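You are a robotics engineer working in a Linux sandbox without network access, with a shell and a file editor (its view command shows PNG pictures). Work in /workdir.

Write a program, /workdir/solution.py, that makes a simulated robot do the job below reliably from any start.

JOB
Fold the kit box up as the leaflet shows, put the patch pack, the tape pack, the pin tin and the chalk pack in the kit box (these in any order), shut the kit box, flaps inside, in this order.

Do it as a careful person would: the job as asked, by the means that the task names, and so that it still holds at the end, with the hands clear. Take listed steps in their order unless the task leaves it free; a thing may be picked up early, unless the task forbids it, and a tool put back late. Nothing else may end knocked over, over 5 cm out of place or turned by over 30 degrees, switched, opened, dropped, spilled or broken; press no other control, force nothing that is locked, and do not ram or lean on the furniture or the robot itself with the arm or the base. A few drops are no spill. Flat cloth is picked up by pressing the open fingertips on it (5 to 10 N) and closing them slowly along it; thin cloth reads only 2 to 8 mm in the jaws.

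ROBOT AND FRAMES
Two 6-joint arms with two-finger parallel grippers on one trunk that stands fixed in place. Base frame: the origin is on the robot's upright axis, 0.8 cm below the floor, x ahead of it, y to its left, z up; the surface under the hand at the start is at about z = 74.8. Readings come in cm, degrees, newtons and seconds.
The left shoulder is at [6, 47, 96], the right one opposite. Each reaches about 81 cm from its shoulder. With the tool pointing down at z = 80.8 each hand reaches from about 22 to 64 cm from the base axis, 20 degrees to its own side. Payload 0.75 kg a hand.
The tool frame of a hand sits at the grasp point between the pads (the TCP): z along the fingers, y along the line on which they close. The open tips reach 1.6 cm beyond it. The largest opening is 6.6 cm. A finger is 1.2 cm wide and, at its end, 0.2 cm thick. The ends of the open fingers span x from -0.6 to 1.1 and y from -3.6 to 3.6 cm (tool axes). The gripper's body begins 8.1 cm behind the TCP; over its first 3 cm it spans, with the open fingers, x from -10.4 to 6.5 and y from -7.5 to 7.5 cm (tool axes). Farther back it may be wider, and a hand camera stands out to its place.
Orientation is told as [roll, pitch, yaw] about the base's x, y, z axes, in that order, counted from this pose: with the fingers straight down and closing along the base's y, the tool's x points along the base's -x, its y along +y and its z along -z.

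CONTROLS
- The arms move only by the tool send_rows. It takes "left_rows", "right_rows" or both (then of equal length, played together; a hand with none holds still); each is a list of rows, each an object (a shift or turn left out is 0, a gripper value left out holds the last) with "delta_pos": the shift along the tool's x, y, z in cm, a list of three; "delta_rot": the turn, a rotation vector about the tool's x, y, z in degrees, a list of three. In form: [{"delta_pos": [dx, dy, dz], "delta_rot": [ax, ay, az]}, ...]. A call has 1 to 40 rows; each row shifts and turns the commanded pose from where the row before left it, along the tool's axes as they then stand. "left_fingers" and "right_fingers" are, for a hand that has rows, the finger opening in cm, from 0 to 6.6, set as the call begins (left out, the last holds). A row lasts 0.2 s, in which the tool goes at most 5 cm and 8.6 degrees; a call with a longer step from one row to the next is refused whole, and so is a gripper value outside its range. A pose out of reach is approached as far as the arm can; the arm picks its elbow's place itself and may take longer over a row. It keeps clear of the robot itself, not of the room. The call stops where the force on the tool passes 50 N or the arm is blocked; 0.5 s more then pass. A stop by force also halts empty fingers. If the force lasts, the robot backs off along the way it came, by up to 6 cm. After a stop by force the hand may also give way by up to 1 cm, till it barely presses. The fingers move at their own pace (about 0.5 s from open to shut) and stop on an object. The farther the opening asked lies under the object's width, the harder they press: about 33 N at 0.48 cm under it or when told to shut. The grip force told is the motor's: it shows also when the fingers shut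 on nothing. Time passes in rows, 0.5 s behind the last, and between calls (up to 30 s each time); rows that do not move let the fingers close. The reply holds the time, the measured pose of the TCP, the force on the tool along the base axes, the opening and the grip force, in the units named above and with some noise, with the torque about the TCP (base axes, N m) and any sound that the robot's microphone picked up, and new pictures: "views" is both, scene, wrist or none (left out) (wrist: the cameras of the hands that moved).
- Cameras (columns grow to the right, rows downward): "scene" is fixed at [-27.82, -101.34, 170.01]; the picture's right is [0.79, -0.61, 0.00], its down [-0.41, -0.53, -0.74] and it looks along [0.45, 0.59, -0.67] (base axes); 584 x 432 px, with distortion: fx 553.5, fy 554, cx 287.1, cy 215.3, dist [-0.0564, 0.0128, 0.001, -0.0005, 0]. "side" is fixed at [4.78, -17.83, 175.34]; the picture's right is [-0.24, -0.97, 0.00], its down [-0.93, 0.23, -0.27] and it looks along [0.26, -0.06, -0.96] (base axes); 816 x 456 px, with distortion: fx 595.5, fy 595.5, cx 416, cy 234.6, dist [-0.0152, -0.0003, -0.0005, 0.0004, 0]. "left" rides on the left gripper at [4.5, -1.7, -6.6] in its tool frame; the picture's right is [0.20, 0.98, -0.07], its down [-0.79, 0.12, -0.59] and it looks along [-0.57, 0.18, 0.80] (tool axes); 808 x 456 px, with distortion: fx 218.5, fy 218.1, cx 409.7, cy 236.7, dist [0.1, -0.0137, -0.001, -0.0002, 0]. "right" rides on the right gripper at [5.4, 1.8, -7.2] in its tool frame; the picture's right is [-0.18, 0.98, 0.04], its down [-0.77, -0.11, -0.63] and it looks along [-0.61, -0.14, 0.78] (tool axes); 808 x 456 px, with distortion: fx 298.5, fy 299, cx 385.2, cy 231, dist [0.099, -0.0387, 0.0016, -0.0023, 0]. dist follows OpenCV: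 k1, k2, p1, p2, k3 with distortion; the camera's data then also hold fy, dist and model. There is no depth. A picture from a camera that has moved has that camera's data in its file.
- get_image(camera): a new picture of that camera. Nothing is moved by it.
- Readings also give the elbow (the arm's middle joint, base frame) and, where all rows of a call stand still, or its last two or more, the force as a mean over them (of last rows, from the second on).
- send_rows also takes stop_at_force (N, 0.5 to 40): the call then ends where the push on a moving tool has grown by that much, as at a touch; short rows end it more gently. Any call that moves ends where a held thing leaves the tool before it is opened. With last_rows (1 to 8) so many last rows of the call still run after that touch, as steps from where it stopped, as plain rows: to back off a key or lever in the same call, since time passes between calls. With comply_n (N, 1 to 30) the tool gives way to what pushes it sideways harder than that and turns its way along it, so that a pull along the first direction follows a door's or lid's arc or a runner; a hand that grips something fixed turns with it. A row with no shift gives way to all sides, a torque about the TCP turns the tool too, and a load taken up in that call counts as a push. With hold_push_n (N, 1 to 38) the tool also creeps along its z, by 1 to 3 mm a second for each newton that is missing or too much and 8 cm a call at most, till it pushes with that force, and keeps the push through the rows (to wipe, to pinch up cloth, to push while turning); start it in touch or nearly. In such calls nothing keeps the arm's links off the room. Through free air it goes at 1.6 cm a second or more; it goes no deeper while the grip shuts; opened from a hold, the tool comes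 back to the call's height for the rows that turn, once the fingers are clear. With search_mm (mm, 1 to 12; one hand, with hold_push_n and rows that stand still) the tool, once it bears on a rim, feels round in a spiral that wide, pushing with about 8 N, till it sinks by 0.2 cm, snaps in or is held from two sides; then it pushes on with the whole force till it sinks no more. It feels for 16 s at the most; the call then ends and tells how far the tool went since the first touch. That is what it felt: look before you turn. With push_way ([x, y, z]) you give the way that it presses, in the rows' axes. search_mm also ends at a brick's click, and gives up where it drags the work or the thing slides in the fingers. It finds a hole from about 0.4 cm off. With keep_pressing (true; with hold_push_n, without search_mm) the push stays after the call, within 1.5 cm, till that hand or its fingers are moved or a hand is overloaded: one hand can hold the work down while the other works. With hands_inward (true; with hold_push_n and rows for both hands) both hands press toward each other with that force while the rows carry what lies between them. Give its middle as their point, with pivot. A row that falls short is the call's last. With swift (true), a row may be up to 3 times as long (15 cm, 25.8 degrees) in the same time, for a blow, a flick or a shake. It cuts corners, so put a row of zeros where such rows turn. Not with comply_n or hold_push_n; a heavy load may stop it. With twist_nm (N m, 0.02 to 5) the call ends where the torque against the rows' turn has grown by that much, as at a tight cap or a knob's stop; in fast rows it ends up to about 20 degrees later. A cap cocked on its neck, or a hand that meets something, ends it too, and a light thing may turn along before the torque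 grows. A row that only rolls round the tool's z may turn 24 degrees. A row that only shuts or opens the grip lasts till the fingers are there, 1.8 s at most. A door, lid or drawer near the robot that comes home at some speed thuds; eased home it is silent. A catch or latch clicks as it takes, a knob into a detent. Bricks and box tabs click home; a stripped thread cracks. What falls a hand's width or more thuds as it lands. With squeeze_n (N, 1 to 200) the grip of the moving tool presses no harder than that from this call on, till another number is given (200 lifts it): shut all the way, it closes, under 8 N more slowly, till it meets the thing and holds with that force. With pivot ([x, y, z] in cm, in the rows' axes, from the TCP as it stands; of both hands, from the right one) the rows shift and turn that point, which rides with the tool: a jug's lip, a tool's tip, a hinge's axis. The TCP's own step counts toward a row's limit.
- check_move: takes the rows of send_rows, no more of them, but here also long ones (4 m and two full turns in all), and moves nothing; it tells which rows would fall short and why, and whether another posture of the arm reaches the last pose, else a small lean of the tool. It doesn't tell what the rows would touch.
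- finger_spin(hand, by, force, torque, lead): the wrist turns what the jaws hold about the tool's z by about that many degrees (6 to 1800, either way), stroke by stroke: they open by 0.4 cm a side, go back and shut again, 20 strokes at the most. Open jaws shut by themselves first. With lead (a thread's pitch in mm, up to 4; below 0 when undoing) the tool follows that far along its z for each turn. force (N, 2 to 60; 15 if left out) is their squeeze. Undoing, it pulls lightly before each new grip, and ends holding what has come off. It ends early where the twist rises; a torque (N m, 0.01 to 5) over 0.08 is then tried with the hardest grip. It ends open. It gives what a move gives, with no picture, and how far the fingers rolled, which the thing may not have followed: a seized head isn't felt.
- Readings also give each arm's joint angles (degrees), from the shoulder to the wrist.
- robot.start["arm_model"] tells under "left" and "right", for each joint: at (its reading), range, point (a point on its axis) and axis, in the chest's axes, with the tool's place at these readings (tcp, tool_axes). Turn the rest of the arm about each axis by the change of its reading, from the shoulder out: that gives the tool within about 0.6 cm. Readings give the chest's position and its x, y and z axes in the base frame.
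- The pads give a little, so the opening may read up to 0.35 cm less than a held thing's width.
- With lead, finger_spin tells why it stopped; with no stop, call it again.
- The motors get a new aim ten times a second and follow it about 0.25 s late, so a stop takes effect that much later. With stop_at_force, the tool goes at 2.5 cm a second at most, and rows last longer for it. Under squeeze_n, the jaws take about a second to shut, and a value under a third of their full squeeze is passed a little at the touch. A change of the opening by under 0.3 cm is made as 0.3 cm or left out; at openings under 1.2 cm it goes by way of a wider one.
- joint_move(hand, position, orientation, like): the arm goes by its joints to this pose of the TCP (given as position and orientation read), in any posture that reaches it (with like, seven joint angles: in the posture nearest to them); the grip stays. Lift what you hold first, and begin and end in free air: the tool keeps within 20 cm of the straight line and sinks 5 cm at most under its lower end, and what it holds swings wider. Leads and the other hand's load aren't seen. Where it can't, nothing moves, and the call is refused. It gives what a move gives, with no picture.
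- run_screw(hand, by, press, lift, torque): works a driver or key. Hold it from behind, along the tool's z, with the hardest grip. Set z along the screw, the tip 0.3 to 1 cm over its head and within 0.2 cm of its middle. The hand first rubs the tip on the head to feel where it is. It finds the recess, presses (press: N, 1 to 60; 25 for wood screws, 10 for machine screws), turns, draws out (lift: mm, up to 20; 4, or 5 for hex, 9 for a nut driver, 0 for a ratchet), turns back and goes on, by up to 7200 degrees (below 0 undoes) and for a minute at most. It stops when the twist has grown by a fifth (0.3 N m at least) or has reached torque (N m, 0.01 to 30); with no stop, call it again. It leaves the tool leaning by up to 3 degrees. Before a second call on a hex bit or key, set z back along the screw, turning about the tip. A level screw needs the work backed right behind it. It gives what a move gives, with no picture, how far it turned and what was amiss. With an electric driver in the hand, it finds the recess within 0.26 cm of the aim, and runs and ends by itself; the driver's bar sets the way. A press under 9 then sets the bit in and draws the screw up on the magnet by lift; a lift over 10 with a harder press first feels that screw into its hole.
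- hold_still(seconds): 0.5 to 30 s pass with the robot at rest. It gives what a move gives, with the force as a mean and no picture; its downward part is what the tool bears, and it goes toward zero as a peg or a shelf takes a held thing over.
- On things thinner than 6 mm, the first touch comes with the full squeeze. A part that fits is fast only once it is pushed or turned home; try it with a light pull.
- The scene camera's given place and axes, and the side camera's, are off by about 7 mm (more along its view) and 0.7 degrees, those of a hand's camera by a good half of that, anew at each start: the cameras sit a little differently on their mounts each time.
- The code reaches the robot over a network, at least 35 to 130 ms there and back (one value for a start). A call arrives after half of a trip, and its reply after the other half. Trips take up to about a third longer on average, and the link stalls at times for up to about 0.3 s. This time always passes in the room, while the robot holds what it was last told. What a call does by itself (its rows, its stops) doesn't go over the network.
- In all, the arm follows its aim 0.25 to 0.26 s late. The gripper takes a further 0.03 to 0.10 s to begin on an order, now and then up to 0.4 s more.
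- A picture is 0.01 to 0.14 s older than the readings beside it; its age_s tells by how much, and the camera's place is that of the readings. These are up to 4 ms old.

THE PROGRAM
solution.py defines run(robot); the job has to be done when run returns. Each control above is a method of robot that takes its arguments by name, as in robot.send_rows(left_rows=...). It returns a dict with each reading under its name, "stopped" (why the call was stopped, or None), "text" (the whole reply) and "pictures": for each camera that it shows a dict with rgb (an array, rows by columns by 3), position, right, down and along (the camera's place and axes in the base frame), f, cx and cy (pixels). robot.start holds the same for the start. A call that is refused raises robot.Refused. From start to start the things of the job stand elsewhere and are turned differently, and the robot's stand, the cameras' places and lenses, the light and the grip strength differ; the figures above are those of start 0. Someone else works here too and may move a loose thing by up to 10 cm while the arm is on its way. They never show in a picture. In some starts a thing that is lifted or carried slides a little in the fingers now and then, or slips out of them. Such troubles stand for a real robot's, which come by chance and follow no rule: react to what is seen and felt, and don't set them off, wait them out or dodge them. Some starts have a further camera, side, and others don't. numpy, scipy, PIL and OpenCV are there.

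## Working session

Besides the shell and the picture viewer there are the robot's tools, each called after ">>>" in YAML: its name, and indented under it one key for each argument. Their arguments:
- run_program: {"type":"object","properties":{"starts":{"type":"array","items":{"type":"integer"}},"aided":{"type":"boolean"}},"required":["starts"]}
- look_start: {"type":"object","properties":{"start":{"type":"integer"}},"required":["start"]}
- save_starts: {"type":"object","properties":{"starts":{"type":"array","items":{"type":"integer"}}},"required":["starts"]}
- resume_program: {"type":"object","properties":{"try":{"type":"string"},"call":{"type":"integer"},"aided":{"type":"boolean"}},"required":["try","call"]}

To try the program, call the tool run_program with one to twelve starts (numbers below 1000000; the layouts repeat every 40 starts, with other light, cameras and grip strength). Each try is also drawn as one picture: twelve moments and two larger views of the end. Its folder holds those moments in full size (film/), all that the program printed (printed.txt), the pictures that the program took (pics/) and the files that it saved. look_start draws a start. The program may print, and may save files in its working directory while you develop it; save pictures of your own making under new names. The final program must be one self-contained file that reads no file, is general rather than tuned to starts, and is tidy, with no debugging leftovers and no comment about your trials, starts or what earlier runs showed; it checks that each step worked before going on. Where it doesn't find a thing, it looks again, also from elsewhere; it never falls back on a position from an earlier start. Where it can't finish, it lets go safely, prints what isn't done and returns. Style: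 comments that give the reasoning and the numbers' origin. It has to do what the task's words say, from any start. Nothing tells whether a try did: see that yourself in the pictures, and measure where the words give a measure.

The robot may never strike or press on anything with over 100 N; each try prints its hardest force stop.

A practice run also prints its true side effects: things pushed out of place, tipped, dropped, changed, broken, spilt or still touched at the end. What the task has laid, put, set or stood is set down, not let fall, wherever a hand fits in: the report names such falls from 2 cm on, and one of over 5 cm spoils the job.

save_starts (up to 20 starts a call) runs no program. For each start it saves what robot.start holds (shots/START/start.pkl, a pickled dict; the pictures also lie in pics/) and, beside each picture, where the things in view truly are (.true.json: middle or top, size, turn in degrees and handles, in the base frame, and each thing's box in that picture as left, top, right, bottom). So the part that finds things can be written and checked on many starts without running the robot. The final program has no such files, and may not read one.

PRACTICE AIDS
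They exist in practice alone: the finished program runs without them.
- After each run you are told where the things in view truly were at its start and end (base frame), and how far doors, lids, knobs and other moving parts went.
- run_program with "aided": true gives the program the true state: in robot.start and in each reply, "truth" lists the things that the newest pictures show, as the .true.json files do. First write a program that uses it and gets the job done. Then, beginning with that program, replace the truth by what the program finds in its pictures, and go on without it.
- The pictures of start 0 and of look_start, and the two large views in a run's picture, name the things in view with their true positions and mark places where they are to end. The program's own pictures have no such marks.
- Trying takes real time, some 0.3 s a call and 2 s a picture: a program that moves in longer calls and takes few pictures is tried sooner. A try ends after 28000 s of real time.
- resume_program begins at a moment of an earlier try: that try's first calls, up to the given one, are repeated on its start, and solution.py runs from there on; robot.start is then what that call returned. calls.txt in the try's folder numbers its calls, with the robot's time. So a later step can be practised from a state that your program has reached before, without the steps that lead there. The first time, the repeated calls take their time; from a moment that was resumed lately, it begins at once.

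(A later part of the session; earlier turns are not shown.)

```bash
cd /workdir; python3 -c "
import pickle,json,glob
import numpy as np
parts={}
for i in range(40):
    s=pickle.load(open(f'shots/{i}/start.pkl','rb'))
    T={}
    for f in glob.glob(f'shots/{i}/pics/*.true.json'):
        for t in json.load(open(f))['things']: T[t['name']]=t
    b=T['kit box inside']
    print(i,len(s['pictures']),s['left_position'],s['right_position'],b['top'],b['yaw'],b['size'], [T[n]['centre'][:2] for n in ['patch pack','tape pack','pin tin','chalk pack'] if n in T], [T[n]['tilt'] for n in ['patch pack','tape pack','pin tin','chalk pack'] if n in T]) if i>=20 else 0
    a=np.radians(b['yaw']-180); R=np.array([[np.cos(a),np.sin(a),0],[-np.sin(a),np.cos(a),0],[0,0,1]])
    for n,t in T.items():
        if n.startswith('kit box ') and 'pivot' in t:
            d=parts.setdefault(n,[])
            d.append(np.r_[R@(np.array(t['centre'])-b['top']),R@(np.array(t['pivot'])-b['top']),R@np.array(t['axis']),R@(np.array(t.get('handles',[b['top']])[0])-b['top']),t['now'],t['shut_open']])
np.set_printoptions(precision=2,suppress=True,linewidth=200)
for n,d in parts.items(): print(n,len(d),np.mean(d,0), np.std(d,0).max())
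"
python3 -c "
from PIL import Image
im=Image.open('/workdir/shots/7/pics/000_side.png').crop((380,25,610,230)).resize((1150,1025),Image.LANCZOS).save('/workdir/pics/leaf.png')
im=Image.open('/workdir/shots/1/pics/000_side.png').crop((330,140,670,330)).resize((1700,950),Image.LANCZOS).save('/workdir/pics/blank.png')
"
```

```text
20 4 [28.39, 5.15, 104.44] [37.82, -24.23, 98.98] [36.0, -23.7, 73.5] -175.0 [14.6, 12.6] [[34.7, 16.8], [55.1, 3.7], [30.2, 7.9], [26.6, 1.3]] [0, 0, 0, 0]
21 4 [36.56, 20.07, 98.53] [34.56, -6.32, 99.71] [38.5, -10.7, 73.7] 170.0 [14.6, 12.6] [[35.7, 28.8], [48.7, 17.7], [60.0, 18.8], [56.2, 28.8]] [0, 0, 0, 0]
22 4 [26.3, 12.03, 106.84] [32.33, -13.91, 101.39] [37.6, -17.1, 75.2] 170.0 [14.6, 12.6] [[37.1, 25.0], [48.4, 15.9], [57.9, 13.3], [52.3, 0.3]] [0, 0, 0, 0]
23 4 [35.1, 22.47, 99.18] [28.33, -4.79, 93.96] [39.4, -10.3, 73.8] 166.0 [14.6, 12.6] [[47.5, 21.5], [39.4, 31.7], [57.2, 28.4], [65.9, 22.3]] [0, 0, 0, 0]
24 4 [40.87, 26.04, 102.53] [34.42, -7.08, 99.09] [35.2, -18.7, 73.8] -171.0 [14.6, 12.6] [[39.6, 14.5], [44.0, 32.9], [24.9, 10.9], [28.0, 29.5]] [0, 0, 0, 0]
25 4 [36.97, 19.41, 99.69] [34.44, -7.29, 102.69] [34.6, -14.7, 75.2] 137.0 [14.6, 12.6] [[46.3, 10.3], [55.6, 6.2], [37.0, 9.5], [36.9, 28.3]] [0, 0, 0, 0]
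26 4 [31.82, 15.36, 104.06] [31.98, -14.78, 103.71] [33.9, -17.8, 73.8] 172.0 [14.6, 12.6] [[40.0, 12.6], [51.7, 8.0], [49.6, 22.1], [40.2, 23.6]] [0, 0, 0, 0]
27 4 [27.39, 9.14, 106.2] [26.59, -11.26, 107.35] [44.4, -17.8, 75.2] 178.0 [14.6, 12.6] [[30.4, 3.1], [49.3, 14.8], [28.6, 11.1], [45.3, 5.0]] [0, 0, 0, 0]
28 4 [32.06, 14.85, 101.96] [33.46, -10.95, 101.11] [35.8, -18.3, 74.5] -174.0 [14.6, 12.6] [[57.1, 15.5], [47.3, 20.6], [32.3, 16.5], [44.8, 7.9]] [0, 0, 0, 0]
29 4 [33.67, 10.44, 98.47] [40.14, -24.8, 102.13] [39.0, -26.7, 75.0] 164.0 [14.6, 12.6] [[60.4, 14.8], [35.7, 5.2], [44.2, 8.9], [44.0, 24.9]] [0, 0, 0, 0]
30 4 [32.64, 13.45, 99.98] [31.94, -15.0, 102.51] [32.7, -16.5, 73.7] 171.0 [14.6, 12.6] [[41.6, 6.4], [44.4, 16.3], [34.5, 10.0], [53.2, 9.2]] [0, 0, 0, 0]
31 4 [41.29, 30.23, 102.88] [28.21, -5.81, 104.6] [36.5, -9.0, 75.2] 166.0 [14.6, 12.6] [[29.9, 23.0], [38.4, 18.4], [38.4, 29.2], [47.1, 24.0]] [0, 0, 0, 0]
32 4 [36.82, 19.7, 103.14] [38.9, -14.63, 96.49] [35.7, -15.4, 74.0] 151.0 [14.6, 12.6] [[52.6, 3.9], [50.2, 23.6], [44.2, 14.8], [59.8, 9.4]] [0, 0, 0, 0]
33 4 [36.89, 19.46, 102.84] [28.02, -6.64, 105.84] [31.2, -19.3, 73.6] 162.0 [14.6, 12.6] [[47.5, 17.1], [49.4, 6.8], [28.1, 11.1], [40.9, 24.3]] [0, 0, 0, 0]
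34 4 [32.51, 13.82, 104.08] [36.83, -19.62, 101.93] [29.0, -17.1, 74.6] 177.0 [14.6, 12.6] [[52.6, 1.5], [31.3, 9.8], [63.3, 11.4], [35.3, 20.3]] [0, 0, 0, 0]
35 4 [36.56, 20.04, 101.06] [28.06, -6.31, 93.49] [40.0, -10.6, 73.4] 156.0 [14.6, 12.6] [[41.3, 19.3], [52.4, 31.6], [35.0, 16.0], [48.7, 13.9]] [0, 0, 0, 0]
36 4 [38.51, 23.68, 104.29] [27.97, -6.74, 104.69] [34.5, -11.5, 73.9] 157.0 [14.6, 12.6] [[45.2, 22.3], [32.9, 27.2], [60.8, 15.4], [57.7, 21.7]] [0, 0, 0, 0]
37 4 [32.63, 13.26, 98.53] [33.17, -11.85, 102.18] [35.2, -21.5, 73.5] 158.0 [14.6, 12.6] [[52.9, 6.3], [51.7, 20.9], [25.1, 26.0], [29.8, 9.0]] [0, 0, 0, 0]
38 4 [35.52, 26.28, 102.97] [34.41, -7.73, 102.39] [45.0, -12.1, 74.4] -174.0 [14.6, 12.6] [[64.5, 18.5], [52.9, 29.0], [28.9, 12.0], [44.9, 14.1]] [0, 0, 0, 0]
39 4 [27.06, 10.0, 105.63] [31.7, -15.41, 106.88] [40.1, -21.6, 74.8] 162.0 [14.6, 12.6] [[50.4, 6.9], [37.5, 5.3], [39.9, 13.1], [37.6, 23.6]] [0, 0, 0, 0]
kit box right front ear 34 [-11.31  10.92  -0.15 -11.38   7.98  -0.15   1.     0.     0.   -10.88  13.18  -0.15   0.    90.     0.  ] 0.07203733327299551
kit box left back ear 16 [ 11.33 -10.56  -0.14  11.39  -7.62  -0.14  -1.    -0.     0.    10.28 -12.82  -0.14   0.    90.     0.  ] 0.0802511607151163
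kit box left side 28 [11.34  0.18 -0.15  8.65  0.18 -0.15  0.   -1.    0.    0.    0.    0.    0.   90.    0.  ] 0.0761261451793969
kit box back wall 30 [  0.02 -10.66  -0.15   0.01  -7.99  -0.15  -1.    -0.     0.     0.     0.     0.     0.    90.     0.  ] 0.056430993957364894
kit box inner wall 36 [ 0.01 16.93 -0.15  0.   14.31 -0.15  1.    0.    0.   -0.   18.75 -0.15  0.   90.    0.  ] 0.10762305102021925
kit box left lid wing 4 [ 10.34 -21.27  -0.17   8.29 -20.93  -0.17   0.    -1.     0.    12.01 -22.5   -0.17   0.    90.     0.  ] 0.08964703449402357
kit box wall top 37 [-0.   13.98 -0.15 -0.   13.63 -0.15  1.    0.    0.    0.    0.    0.    0.   90.    0.  ] 0.0788053211649194
kit box lid 4 [  0.04 -20.93  -0.15   0.06 -13.27  -0.15  -1.    -0.     0.     0.     0.     0.     0.    90.     0.  ] 0.12581266402967722
kit box front wall 39 [ 0.01 10.99 -0.15 -0.    8.33 -0.15  1.    0.    0.    0.    0.    0.    0.   90.    0.  ] 0.07075018823403856
kit box left front ear 25 [11.31 10.93 -0.14 11.38  8.01 -0.14  1.    0.    0.   10.25 13.19 -0.14  0.   90.    0.  ] 0.07469561920491244
kit box right side 35 [-11.32   0.16  -0.15  -8.64   0.16  -0.15  -0.     1.     0.     0.     0.     0.     0.    90.     0.  ] 0.05801137302653649
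kit box right back ear 29 [-11.3  -10.6   -0.14 -11.36  -7.65  -0.14  -1.    -0.     0.   -10.86 -12.85  -0.14   0.    90.     0.  ] 0.07643879075661152
kit box right lid wing 6 [-10.17 -21.34  -0.18  -8.13 -20.98  -0.18  -0.     1.     0.   -11.83 -22.57  -0.18   0.    90.     0.  ] 0.09296647712098313
```

View /workdir/pics/leaf.png

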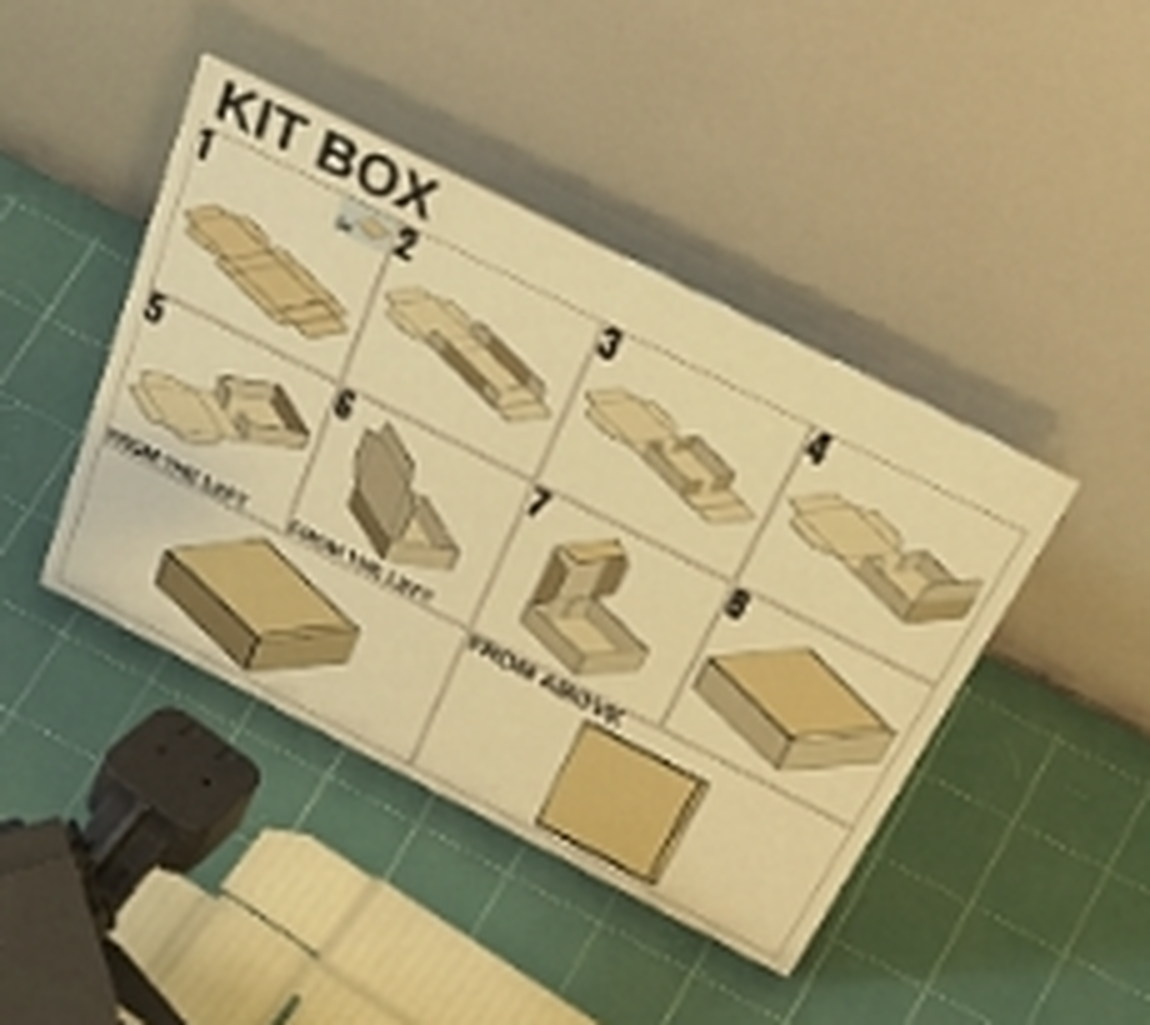

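View /workdir/pics/blank.png

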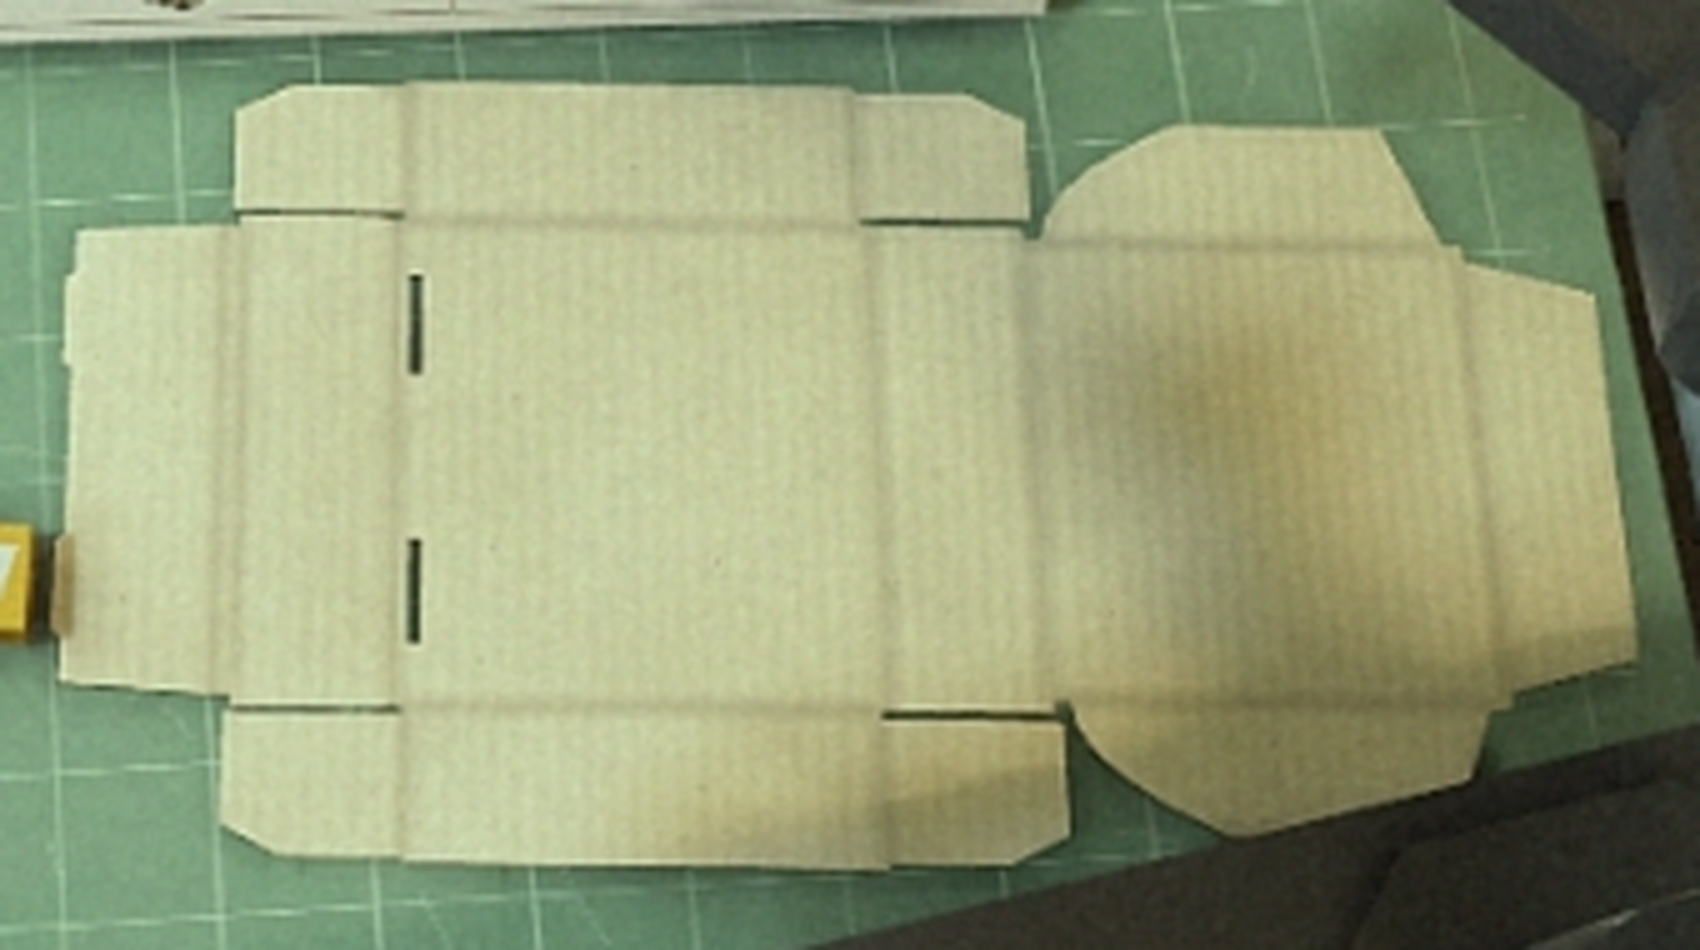

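```bash
cd /workdir; mkdir -p dev; pip list 2>/dev/null | head -40; which gcc g++ cc; cat > dev/lib0.py <<'EOF'
import numpy as np, cv2, pickle, time
from scipy.spatial.transform import Rotation as Rot, Slerp
np.set_printoptions(precision=2, suppress=True, linewidth=200)
R_DOWN = np.diag([-1.0, 1.0, -1.0])
def rpy2R(o): return Rot.from_euler('xyz', o, degrees=True).as_matrix() @ R_DOWN
def R2rpy(R): return Rot.from_matrix(R @ R_DOWN).as_euler('xyz', degrees=True)
def unit(v): v=np.asarray(v,float); return v/np.linalg.norm(v)
def rot(axis,deg): return Rot.from_rotvec(unit(axis)*np.radians(deg)).as_matrix()
class Bot:
    def __init__(s, robot):
        s.r=robot; s.last=robot.start; s.cmd={}; s.log=[]
        for h in ('left','right'): s.sync(h)
    def meas(s,h): return np.array(s.last[h+'_position'],float), rpy2R(s.last[h+'_orientation'])
    def sync(s,h): s.cmd[h]=s.meas(h)
    def move(s, left=None, right=None, step=3.0, turn=7.0, n=None, still=0, **kw):
        goals={h:g for h,g in (('left',left),('right',right)) if g is not None}
        N=1
        for h,(p,R) in goals.items():
            p0,R0=s.cmd[h]
            N=max(N,int(np.ceil(np.linalg.norm(np.array(p)-p0)/step)),int(np.ceil(np.degrees(Rot.from_matrix(R0.T@R).magnitude())/turn)))
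        N=n or N
        paths={}
        for h,(p,R) in goals.items():
            p0,R0=s.cmd[h]; rv=Rot.from_matrix(R0.T@R).as_rotvec()
            paths[h]=[(p0+(np.array(p)-p0)*t,R0@Rot.from_rotvec(rv*t).as_matrix()) for t in list(np.arange(1,N+1)/N)+[1]*still]
        return s.play(paths,**kw)
    def play(s,paths,**kw):
        N=len(next(iter(paths.values())))
        for a in range(0,N,40):
            args=dict(kw)
            if a+40<N: args.pop('views',None)
            for h,P in paths.items():
                p0,R0=s.cmd[h]; rows=[]
                for p,R in P[a:a+40]:
                    rows.append({'delta_pos':(R0.T@(p-p0)).tolist(),'delta_rot':np.degrees(Rot.from_matrix(R0.T@R).as_rotvec()).tolist()}); p0,R0=p,R
                s.cmd[h]=(p0,R0); args[h+'_rows']=rows
            s.last=s.r.send_rows(**args)
            s.log.append((dict(s.cmd),s.last))
            if s.last['stopped']: print('STOPPED',s.last['stopped']); break
        return s.last
    def show(s,tag,hands=('left','right')):
        for h in hands:
            p,R=s.meas(h); pc,Rc=s.cmd[h]
            print(tag,h[0],'t',s.last['t'],'p',p,'err',p-pc,'rerr',np.degrees(Rot.from_matrix(R@Rc.T).as_rotvec()),'F',s.last[h+'_wrist_force'],'op',s.last[h+'_opening'],s.last[h+'_gripper_force'])
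    def pic(s,cam):
        r=s.r.get_image(camera=cam); s.log.append((dict(s.cmd),r)); return r
    def save(s): pickle.dump(s.log,open('log.pkl','wb'))
EOF
cat > dev/e1.py <<'EOF'
def run(robot):
    b=Bot(robot)
    t0=time.time()
    # hands facing each other to photograph the fingers
    b.move(left=([35,14,100],rpy2R([0,0,0])),right=([38,-14,100],rpy2R([0,0,0]))); b.show('a')
    print(b.last['text']); print(list(b.last))
    b.move(right=b.cmd['right'],n=3); b.show('still')
    b.move(right=b.cmd['right'],n=3); b.show('still')
    b.move(right=b.cmd['right'],n=3); b.show('still')
    RL=rot([0,0,1],-60)@rot([0,1,0],-60)@R_DOWN
    b.move(left=([31,3,100],RL),right=([38,-9,95],rpy2R([0,0,30]))); b.show('b')
    r=b.pic('left'); print(list(r)); print(r['text'])
    b.move(right=([38,-9,95],rpy2R([0,0,-60]))); b.show('b')
    b.pic('left'); b.pic('right')
    b.move(right=([38,-9,95],rpy2R([0,0,-60])),n=4,right_fingers=0); b.show('b')
    b.pic('left'); b.pic('right'); b.pic('scene')
    b.move(right=([42,-25,98],rot([0,0,1],-10)@rot([0,1,0],-45)@R_DOWN),right_fingers=6.6); b.show('leaf')
    b.pic('right')
    b.move(right=([36,-26,100],rot([0,0,1],0)@rot([0,1,0],15)@R_DOWN),right_fingers=6.6); b.show('box')
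    b.pic('right')
    b.move(right=([36.5,-26,80],R_DOWN),right_fingers=0); b.show('box')
    for z in [78,77,76.5,76,75.5,75,74.5,74,73.5,73,74,75,76,77,80]:
        b.move(right=([36.5,-26,z],R_DOWN),step=0.5,still=2); b.show('z%.1f'%z,['right'])
    r=b.move(right=([36.5,-26,72],R_DOWN),step=0.3,stop_at_force=4); b.show('touch',['right']); print(r['text'])
    b.sync('right')
    b.move(right=b.cmd['right'],n=3); b.show('still',['right'])
    b.pic('right')
    b.move(right=([36.5,-26,85],R_DOWN)); b.show('up',['right'])
    print(time.time()-t0)
    b.save()
EOF
cat dev/lib0.py dev/e1.py > solution.py
```

```text
which: no gcc in (/usr/local/sbin:/usr/local/bin:/usr/sbin:/usr/bin:/sbin:/bin)
which: no g++ in (/usr/local/sbin:/usr/local/bin:/usr/sbin:/usr/bin:/sbin:/bin)
which: no cc in (/usr/local/sbin:/usr/local/bin:/usr/sbin:/usr/bin:/sbin:/bin)
```

>>> run_program:
  starts: [1]
  aided: true

```text
start 1: the program ran to its end; ended at 52 s after 37 calls; force stops 1, the hardest at 62 N; side effects: none; picture: runs/003_start1/film.png
truly, at the start (base frame, cm): kit box middle [36.5, -26.4, 73.4], turned 165.0 degrees; patch pack middle [54.2, 13.0, 74.3], turned -117.0 degrees; kit box inside top [36.4, -26.5, 73.6], turned 165.0 degrees; tape pack middle [47.8, 7.9, 74.2], turned -12.0 degrees; pin tin middle [30.7, 6.1, 74.3], turned 36.0 degrees; chalk pack middle [37.5, -3.2, 74.2], turned 74.0 degrees; leaflet middle [62.8, -26.4, 86.6], turned -102.0 degrees; kit box left side middle [47.4, -29.3, 73.4], turned to -0.0 degrees (shut 90.0, open 0.0); kit box left back ear middle [44.7, -39.7, 73.4], turned to 0.0 degrees (shut 90.0, open 0.0); kit box left front ear middle [50.1, -18.9, 73.4], turned to -0.0 degrees (shut 90.0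, open 0.0); kit box back wall middle [33.7, -36.9, 73.4], turned to -0.0 degrees (shut 90.0, open 0.0); kit box front wall middle [39.2, -15.9, 73.4], turned to -0.0 degrees (shut 90.0, open 0.0); kit box wall top middle [40.0, -13.0, 73.4], turned to -0.0 degrees (shut 90.0, open 0.0); kit box inner wall middle [40.7, -10.2, 73.4], turned to -0.0 degrees (shut 90.0, open 0.0); kit box right side middle [25.5, -23.5, 73.4], turned to -0.0 degrees (shut 90.0, open 0.0); kit box left lid wing middle [40.9, -49.7, 73.4], turned to 0.0 degrees (shut 90.0, open 0.0)
truly, at the end (base frame, cm): kit box middle [36.9, -26.3, 73.5], turned 165.0 degrees; patch pack middle [54.2, 13.0, 74.3], turned -117.0 degrees; kit box inside top [36.9, -26.4, 73.6], turned 165.0 degrees; tape pack middle [47.8, 7.9, 74.2], turned -12.0 degrees; pin tin middle [30.7, 6.1, 74.3], turned 36.0 degrees; chalk pack middle [37.5, -3.2, 74.2], turned 74.0 degrees; kit box right side middle [26.0, -23.4, 73.5], turned to 0.0 degrees (shut 90.0, open 0.0); kit box back wall middle [34.1, -36.7, 73.5], turned to -0.0 degrees (shut 90.0, open 0.0); kit box front wall middle [39.7, -15.8, 73.5], turned to 0.1 degrees (shut 90.0, open 0.0); kit box left side middle [47.9, -29.1, 73.5], turned to 0.0 degrees (shut 90.0, open 0.0); kit box wall top middle [40.4, -12.9, 73.5], turned to -0.0 degrees (shut 90.0, open 0.0); kit box right back ear middle [23.2, -33.8, 73.5], turned to 0.0 degrees (shut 90.0, open 0.0); kit box right front ear middle [28.7, -13.0, 73.5], turned to 0.0 degrees (shut 90.0, open 0.0); kit box left back ear middle [45.1, -39.5, 73.5], turned to 0.1 degrees (shut 90.0, open 0.0); kit box left front ear middle [50.6, -18.7, 73.5], turned to 0.0 degrees (shut 90.0, open 0.0); kit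 box inner wall middle [41.2, -10.1, 73.5], turned to -0.0 degrees (shut 90.0, open 0.0)
truly, parts that move: kit box left side turns from 90 (shut) to 0 (open) degrees: -0 at the start, -0 to -0 on the way, 0 at the end; kit box left back ear turns from 90 (shut) to 0 (open) degrees: 0 at the start, 0 to 0.1 on the way, 0.1 at the end; kit box left front ear turns from 90 (shut) to 0 (open) degrees: -0 at the start, -0 to -0 on the way, 0 at the end; kit box back wall turns from 90 (shut) to 0 (open) degrees: -0 at the start, -0 to -0 on the way, -0 at the end; kit box front wall turns from 90 (shut) to 0 (open) degrees: -0 at the start, -0 to 0.1 on the way, 0.1 at the end; kit box wall top turns from 90 (shut) to 0 (open) degrees: -0 at the start, -0 to -0 on the way, -0 at the end; kit box inner wall turns from 90 (shut) to 0 (open) degrees: -0 at the start, -0 to -0 on the way, -0 at the end; kit box right side turns from 90 (shut) to 0 (open) degrees: -0 at the start, -0 to -0 on the way, 0 at the end
.2] F [-7.5, -5.6, 28.7] op 0.0 16.7
z73.5 r t 33.9 p [ 37.09 -25.76  75.29] err [0.59 0.24 1.79] rerr [ 0.6  -1.3   0.21] F [-11.0, -8.4, 38.2] op 0.0 17.3
STOPPED stopped in row 3 (right hand): the force on the tool passed its limit at 62 N (the readings are from after the stop); the commanded pose is now the measured one
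z73.0 r t 35.1 p [ 37.28 -25.53  75.34] err [0.78 0.47 2.34] rerr [ 1.   -1.9   0.22] F [0.0, 0.5, -1.0] op 0.0 0.0
z74.0 r t 36.5 p [ 37.1  -25.67  75.84] err [0.6  0.33 1.84] rerr [ 0.7  -1.4   0.21] F [3.0, 1.8, -3.3] op 0.0 0.1
z75.0 r t 38.0 p [ 37.09 -25.7   76.74] err [0.59 0.3  1.74] rerr [ 0.6  -1.4   0.21] F [3.0, 1.1, -1.8] op 0.0 0.1
z76.0 r t 39.4 p [ 37.06 -25.74  77.75] err [0.56 0.26 1.75] rerr [ 0.5  -1.3   0.11] F [2.8, 1.3, -2.4] op 0.0 0.1
z77.0 r t 40.8 p [ 37.01 -25.81  78.68] err [0.51 0.19 1.68] rerr [ 0.5  -1.3   0.11] F [2.9, 0.7, -3.3] op 0.0 0.1
z80.0 r t 43.1 p [ 36.69 -26.1   81.48] err [ 0.19 -0.1   1.48] rerr [ 0.2 -0.9  0.1] F [0.2, 0.0, -3.0] op 0.0 0.1
STOPPED stopped in row 26 (right hand): the force on the tool changed by as much as was asked; the commanded pose now lies on the row's line, as far along as the tool got
touch r t 49.0 p [ 37.21 -25.61  75.3 ] err [0.71 0.39 3.3 ] rerr [ 0.9  -1.8   0.31] F [-1.5, -1.6, 6.5] op 0.0 0.0
t: 49.0
left_position: [31.08, 3.28, 100.29]
left_orientation: [-1.9, -58.6, -57.0]
left_wrist_force: [0.0, 0.2, 0.3]
left_moment: [-0.02, -0.01, -0.05]
left_opening: 6.6
left_gripper_force: 0.0
left_joint angles: [60.6, 2.7, 0.0, 117.3, -39.9, 1.8, 41.8]
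left_elbow: [9.6, 40.6, 125.68]
right_position: [37.21, -25.61, 75.3]
right_orientation: [0.9, -1.8, 0.3]
right_wrist_force: [-1.5, -1.6, 6.5]
right_moment: [0.09, -0.02, -0.04]
right_opening: 0.0
right_gripper_force: 0.0
right_joint angles: [34.6, 28.4, 0.0, 115.6, -0.4, 34.0, 34.5]
right_elbow: [22.11, -35.88, 119.5]
right joints allow a turn about the tool's z of: [140.0, -210.0]
chest position: [-0.0, 0.0, 96.0]
chest axes: [[1.0, 0.0, 0.0001], [0.0, 1.0, -0.0001], [-0.0001, 0.0001, 1.0]]
stops so far: 1, the hardest at 62 N
stopped in row 26 (right hand): the force on the tool changed by as much as was asked; the commanded pose now lies on the row's line, as far along as the tool got
still r t 50.2 p [ 37.21 -25.61  75.3 ] err [0. 0. 0.] rerr [0. 0. 0.] F [-2.2, -0.3, 5.1] op 0.0 0.4
up r t 51.8 p [ 36.15 -26.32  84.29] err [-0.35 -0.32 -0.71] rerr [-0.7   0.9   0.21] F [0.5, 0.1, -3.4] op 0.0 0.1
35.38061285018921
```

```bash
cd /workdir/runs/003_start1; ls . pics film; head -c 7000 printed.txt; head -20 calls.txt
```

```text
.:
calls.txt
film
film.png
log.pkl
pics
printed.txt
solution.py

film:
00_0s.png
01_6s.png
02_12s.png
03_15s.png
04_20s.png
05_25s.png
06_25s.png
07_31s.png
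08_37s.png
09_43s.png
10_49s.png
11_52s.png

pics:
000_left.json
000_left.png
000_right.json
000_right.png
000_scene.json
000_scene.png
000_side.json
000_side.png
007_left.json
007_left.png
010_left.json
010_left.png
011_right.json
011_right.png
013_left.json
013_left.png
014_right.json
014_right.png
015_scene.json
015_scene.png
017_right.json
017_right.png
020_right.json
020_right.png
044_right.json
044_right.png
a l t 1.8 p [35.1  13.91 99.36] err [ 0.1  -0.09 -0.64] rerr [0.7 0.8 0.3] F [5.1, -4.6, 1.1] op 6.6 0.1
a r t 1.8 p [ 37.84 -14.27  99.95] err [-0.16 -0.27 -0.05] rerr [-0.2 -0.3  0.1] F [-4.4, -3.9, -1.8] op 6.6 0.1
t: 1.8
left_position: [35.1, 13.91, 99.36]
left_orientation: [0.7, 0.8, 0.3]
left_wrist_force: [5.1, -4.6, 1.1]
left_moment: [0.12, 0.07, -0.03]
left_opening: 6.6
left_gripper_force: 0.1
left_joint angles: [48.6, 17.4, 0.0, 79.4, 0.2, 84.3, 48.8]
left_elbow: [15.69, 36.01, 122.9]
right_position: [37.84, -14.27, 99.95]
right_orientation: [-0.2, -0.3, 0.1]
right_wrist_force: [-4.4, -3.9, -1.8]
right_moment: [0.14, -0.05, 0.0]
right_opening: 6.6
right_gripper_force: 0.1
right_joint angles: [46.0, 19.7, 0.0, 74.7, -0.4, 85.5, 45.9]
right_elbow: [16.9, -35.71, 122.19]
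left joints allow a turn about the tool's z of: [220.0, -120.0]
right joints allow a turn about the tool's z of: [130.0, -220.0]
chest position: [-0.0, -0.0, 95.99]
chest axes: [[1.0, 0.0, 0.0], [0.0, 1.0, 0.0], [0.0, 0.0, 1.0]]
['stopped', 'text', 't', 'left_position', 'left_orientation', 'left_wrist_force', 'left_moment', 'left_opening', 'left_gripper_force', 'left_joint angles', 'left_elbow', 'right_position', 'right_orientation', 'right_wrist_force', 'right_moment', 'right_opening', 'right_gripper_force', 'right_joint angles', 'right_elbow', "left joints allow a turn about the tool's z of", "right joints allow a turn about the tool's z of", 'chest position', 'chest axes', 'truth', 'pictures']
still l t 3.1 p [35.06 13.94 99.32] err [ 0.06 -0.06 -0.68] rerr [0.7 0.8 0.2] F [4.6, -5.5, 1.1] op 6.6 0.1
still r t 3.1 p [ 37.87 -14.27  99.95] err [-0.13 -0.27 -0.05] rerr [-0.2 -0.4 -0. ] F [-2.7, -4.2, -1.8] op 6.6 0.1
still l t 4.3 p [35.06 13.94 99.32] err [ 0.06 -0.06 -0.68] rerr [0.7 0.8 0.2] F [4.1, -5.7, 1.7] op 6.6 0.0
still r t 4.3 p [ 37.87 -14.27  99.95] err [-0.13 -0.27 -0.05] rerr [-0.2 -0.4 -0. ] F [-3.3, -4.0, -2.1] op 6.6 0.0
still l t 5.5 p [35.06 13.94 99.32] err [ 0.06 -0.06 -0.68] rerr [0.7 0.8 0.2] F [4.6, -5.4, -0.2] op 6.6 0.1
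still r t 5.5 p [ 37.87 -14.26  99.95] err [-0.13 -0.26 -0.05] rerr [-0.2 -0.4 -0. ] F [-3.3, -4.3, -1.5] op 6.6 0.1
b l t 8.6 p [ 31.06   3.19 100.42] err [0.06 0.19 0.42] rerr [0.32 1.57 1.32] F [-0.2, -1.1, 1.1] op 6.6 0.2
b r t 8.6 p [38.17 -9.27 94.97] err [ 0.17 -0.27 -0.03] rerr [-0.43 -0.25 -0.2 ] F [-3.6, -4.9, -1.8] op 6.6 0.1
['stopped', 'text', 'taken', 'truth', 'pictures']
taken
b l t 12.0 p [ 31.05   3.22 100.37] err [0.05 0.22 0.37] rerr [0.52 1.45 1.16] F [0.5, -1.5, 0.4] op 6.6 0.1
b r t 12.0 p [38.12 -9.17 95.01] err [ 0.12 -0.17  0.01] rerr [-0.43 -0.25  0.4 ] F [-0.8, -1.8, 0.1] op 6.6 0.1
b l t 14.1 p [ 31.05   3.22 100.37] err [0.05 0.22 0.37] rerr [0.52 1.45 1.16] F [0.3, -0.6, 0.6] op 6.6 0.1
b r t 14.1 p [38.12 -9.17 95.01] err [ 0.12 -0.17  0.01] rerr [-0.43 -0.25 -0.  ] F [-0.2, -0.3, -0.4] op 0.0 15.0
leaf l t 17.2 p [ 31.05   3.22 100.37] err [0.05 0.22 0.37] rerr [0.52 1.45 1.16] F [-0.5, -1.5, 1.1] op 6.6 0.1
leaf r t 17.2 p [ 41.96 -24.89  97.62] err [-0.04  0.11 -0.38] rerr [-0.37  0.37 -0.42] F [2.9, 3.7, -0.8] op 6.6 0.0
box l t 19.7 p [ 31.05   3.22 100.37] err [0.05 0.22 0.37] rerr [0.52 1.45 1.16] F [-0.5, -1.4, 0.4] op 6.6 0.0
box r t 19.7 p [ 35.9  -26.08 100.04] err [-0.1  -0.08  0.04] rerr [-0.29 -0.7   0.08] F [-3.5, -2.1, -1.5] op 6.6 0.0
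box l t 21.9 p [ 31.05   3.22 100.36] err [0.05 0.22 0.36] rerr [0.52 1.45 1.16] F [-0.1, -1.6, 0.8] op 6.6 0.1
box r t 21.9 p [ 36.76 -26.01  80.57] err [ 0.26 -0.01  0.57] rerr [ 0.3 -0.6  0.1] F [0.1, 0.0, 1.6] op 0.0 16.8
z78.0 r t 23.8 p [ 36.87 -25.95  78.47] err [0.37 0.05 0.47] rerr [ 0.2 -0.6  0.1] F [0.7, 1.0, 2.6] op 0.0 16.6
z77.0 r t 25.2 p [ 36.9  -25.91  77.45] err [0.4  0.09 0.45] rerr [ 0.2 -0.7  0. ] F [0.8, 1.1, 1.9] op 0.0 15.8
z76.5 r t 26.4 p [ 36.88 -25.91  77.  ] err [0.38 0.09 0.5 ] rerr [ 0.2 -0.7  0.1] F [0.6, 1.2, 1.2] op 0.0 16.6
z76.0 r t 27.7 p [ 36.88 -25.93  76.45] err [0.38 0.07 0.45] rerr [ 0.2 -0.7  0.1] F [0.1, 0.6, 1.9] op 0.0 15.9
z75.5 r t 28.9 p [ 36.85 -25.94  75.93] err [0.35 0.06 0.43] rerr [ 0.2 -0.6  0.1] F [0.3, 0.9, 2.4] op 0.0 17.0
z75.0 r t 30.2 p [ 36.84 -25.94  75.41] err [0.34 0.06 0.41] rerr [ 0.1 -0.5  0.1] F [-0.6, -0.6, 1.8] op 0.0 16.9
z74.5 r t 31.4 p [ 36.88 -25.93  75.3 ] err [0.38 0.07 0.8 ] rerr [ 0.2 -0.7  0.2] F [-4.1, -2.8, 15.3] op 0.0 16.5
z74.0 r t 32.6 p [ 36.96 -25.86  75.31] err [0.46 0.14 1.31] rerr [ 0.4 -1.   0.2] F [-7.5, -5.6, 28.7] op 0.0 16.7
z73.5 r t 33.9 p [ 37.09 -25.76  75.29] err [0.59 0.24 1.79] rerr [ 0.6  -1.3   0.21] F [-11.0, -8.4, 38.2] op 0.0 17.3
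STOPPED stopped in row 3 (right hand): the force on the tool passed its limit at 62 N (the readings are from after the stop); the commanded pose is now the measured one
z73.0 r t 35.1 p [ 37.28 -25.53  75.34] err [0.78 0.47 2.34] rerr [ 1.   -1.9   0.22] F [0.0, 0.5, -1.0] op 0.0 0.0
z74.0 r t 36.5 p [ 37.1  -25.67  75.84] err [0.6  0.33 1.84] rerr [ 0.7  -1.4   0.21] F [3.0, 1.8, -3.3] op 0.0 0.1
z75.0 r t 38.0 p [ 37.09 -25.7   76.74] err [0.59 0.3  1.74] rerr [ 0.6  -1.4   0.21] F [3.0, 1.1, -1.8] op 0.0 0.1
z76.0 r t 39.4 p [ 37.06 -25.74  77.75] err [0.56 0.26 1.75] rerr [ 0.5  -1.3   0.11] F [2.8, 1.3, -2.4] op 0.0 0.1
z77.0 r t 40.8 p [ 37.01 -25.81  78.68] err [0.51 0.19 1.68] rerr [ 0.5  -1.3   0.11] F [2.9, 0.7, -3.3] op 0.0 0.1
z80.0 r t 43.1 p [ 36.69 -26.1   81.48] err [ 0.19 -0.1   1.48] rerr [ 0.2 -0.9  0.1] F [0.2, 0.0, -3.0] op 0.0 0.1
STOPPED stopped in row 26 (right hand): the force on the tool changed by as much as was asked; the commanded pose now lies on the row's line, as far along as the tool got
touch r t 49.0 p [ 37.21 -25.61  75.3 ] err [0.71 0.39 3.3 ] rerr [ 0.9  -1.8   0.31] F [-1.5, -1.6, 6.5] op 0.0 0.0
t: 49.0
left_position: [31.08, 3.28, 100.29]
left_orientation: [-1.9, -58.6, -57.0]
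left_wrist_force: [0.0, 0.2, 0.3]
left_moment: [-0.02, -0.01, -0.05]
left_opening: 6.6
left_gripper_force: 0.0
left_joint angles: [60.6, 2.7, 0.0, 117.3, -39.9, 1.8, 41.8]
left_elbow: [9.6, 40.6, 125.68]
right_position: [37.21, -25.61, 75.3]
right_orientation: [0.9, -1.8, 0.3]
right_wrist_force: [-1.5, -1.6, 6.5]
right_moment: [0.09, -0.02, -0.04]
right_opening: 0.0
right_gripper_force: 0.0
right_joint angles: [34.6, 28.4, 0.0, 115.6, -0.4, 34.0, 34.5]
right_elbow: [22.11, -35.88, 119.5]
right joints allow a turn about the tool's z of: [140.0, -210.0]
chest position: [-0.0, 0.0, 96.0]
chest axes: [[1.0, 0.0, 0.0001], [0.0, 1.0, -0.0001], [-0.0001, 0.0001, 1.0]]
stops so far: 1, the hardest at 62 N
stopped in row 26 (right hand): the force on the tool changed by as much as was asked; the commanded pose now lies on the row's line, as far along as the tool got
still r t 50.2 p [ 37.21 -25.61  75.3 ] err [0. 0. 0.] rerr [0. 0. 0.] F [-2.2, -0.3, 5.1] op 0.0 0.4
up r t 51.8 p [ 36.15 -26.32  84.29] err [-0.35 -0.32 -0.71] rerr [-0.7   0.9   0.21] F [0.5, 0.1, -3.4] op 0.0 0.1
35.38061285018921
1 1.8 s send_rows
2 3.1 s send_rows
3 4.3 s send_rows
4 5.5 s send_rows
5 8.6 s send_rows
6 8.7 s get_image
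7 12.0 s send_rows
8 12.1 s get_image
9 12.3 s get_image
10 14.1 s send_rows
11 14.2 s get_image
12 14.4 s get_image
13 14.5 s get_image
14 17.2 s send_rows
15 17.3 s get_image
16 19.7 s send_rows
17 19.9 s get_image
18 21.9 s send_rows
19 23.8 s send_rows
20 25.2 s send_rows
```

View /workdir/runs/003_start1/film.png

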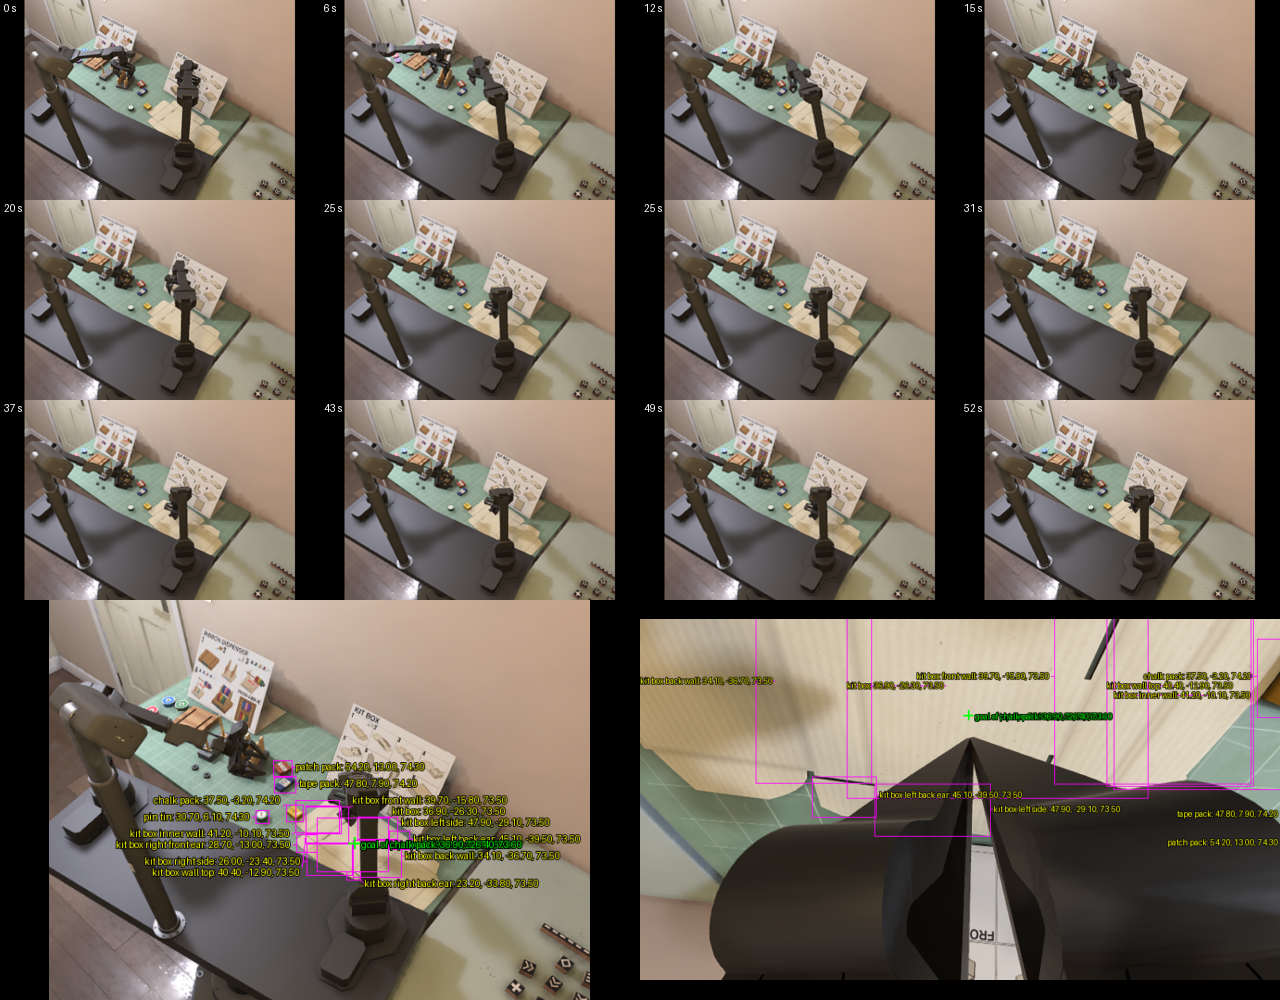

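```bash
cd /workdir; cat > dev/mont.py <<'EOF'
import sys,glob
from PIL import Image, ImageDraw
def mont(files,out,cols=2,w=800):
    ims=[Image.open(f).convert('RGB') for f in files]
    h=int(w*ims[0].size[1]/ims[0].size[0])
    M=Image.new('RGB',(w*cols,h*((len(ims)+cols-1)//cols)))
    for j,(im,f) in enumerate(zip(ims,files)):
        s=min(w/im.size[0],h/im.size[1]); im=im.resize((int(im.size[0]*s),int(im.size[1]*s)),Image.LANCZOS)
        ImageDraw.Draw(im).text((3,3),f.split('/')[-1],fill=(255,255,0))
        M.paste(im,((j%cols)*w,(j//cols)*h))
    M.save(out)
if __name__=='__main__':
    mont(sys.argv[3:],'/workdir/pics/m.png',int(sys.argv[1]),int(sys.argv[2]))
EOF
cd runs/003_start1/pics; python3 /workdir/dev/mont.py 2 808 007_left.png 010_left.png 013_left.png 014_right.png 017_right.png 020_right.png
```

```text
(no output)
```

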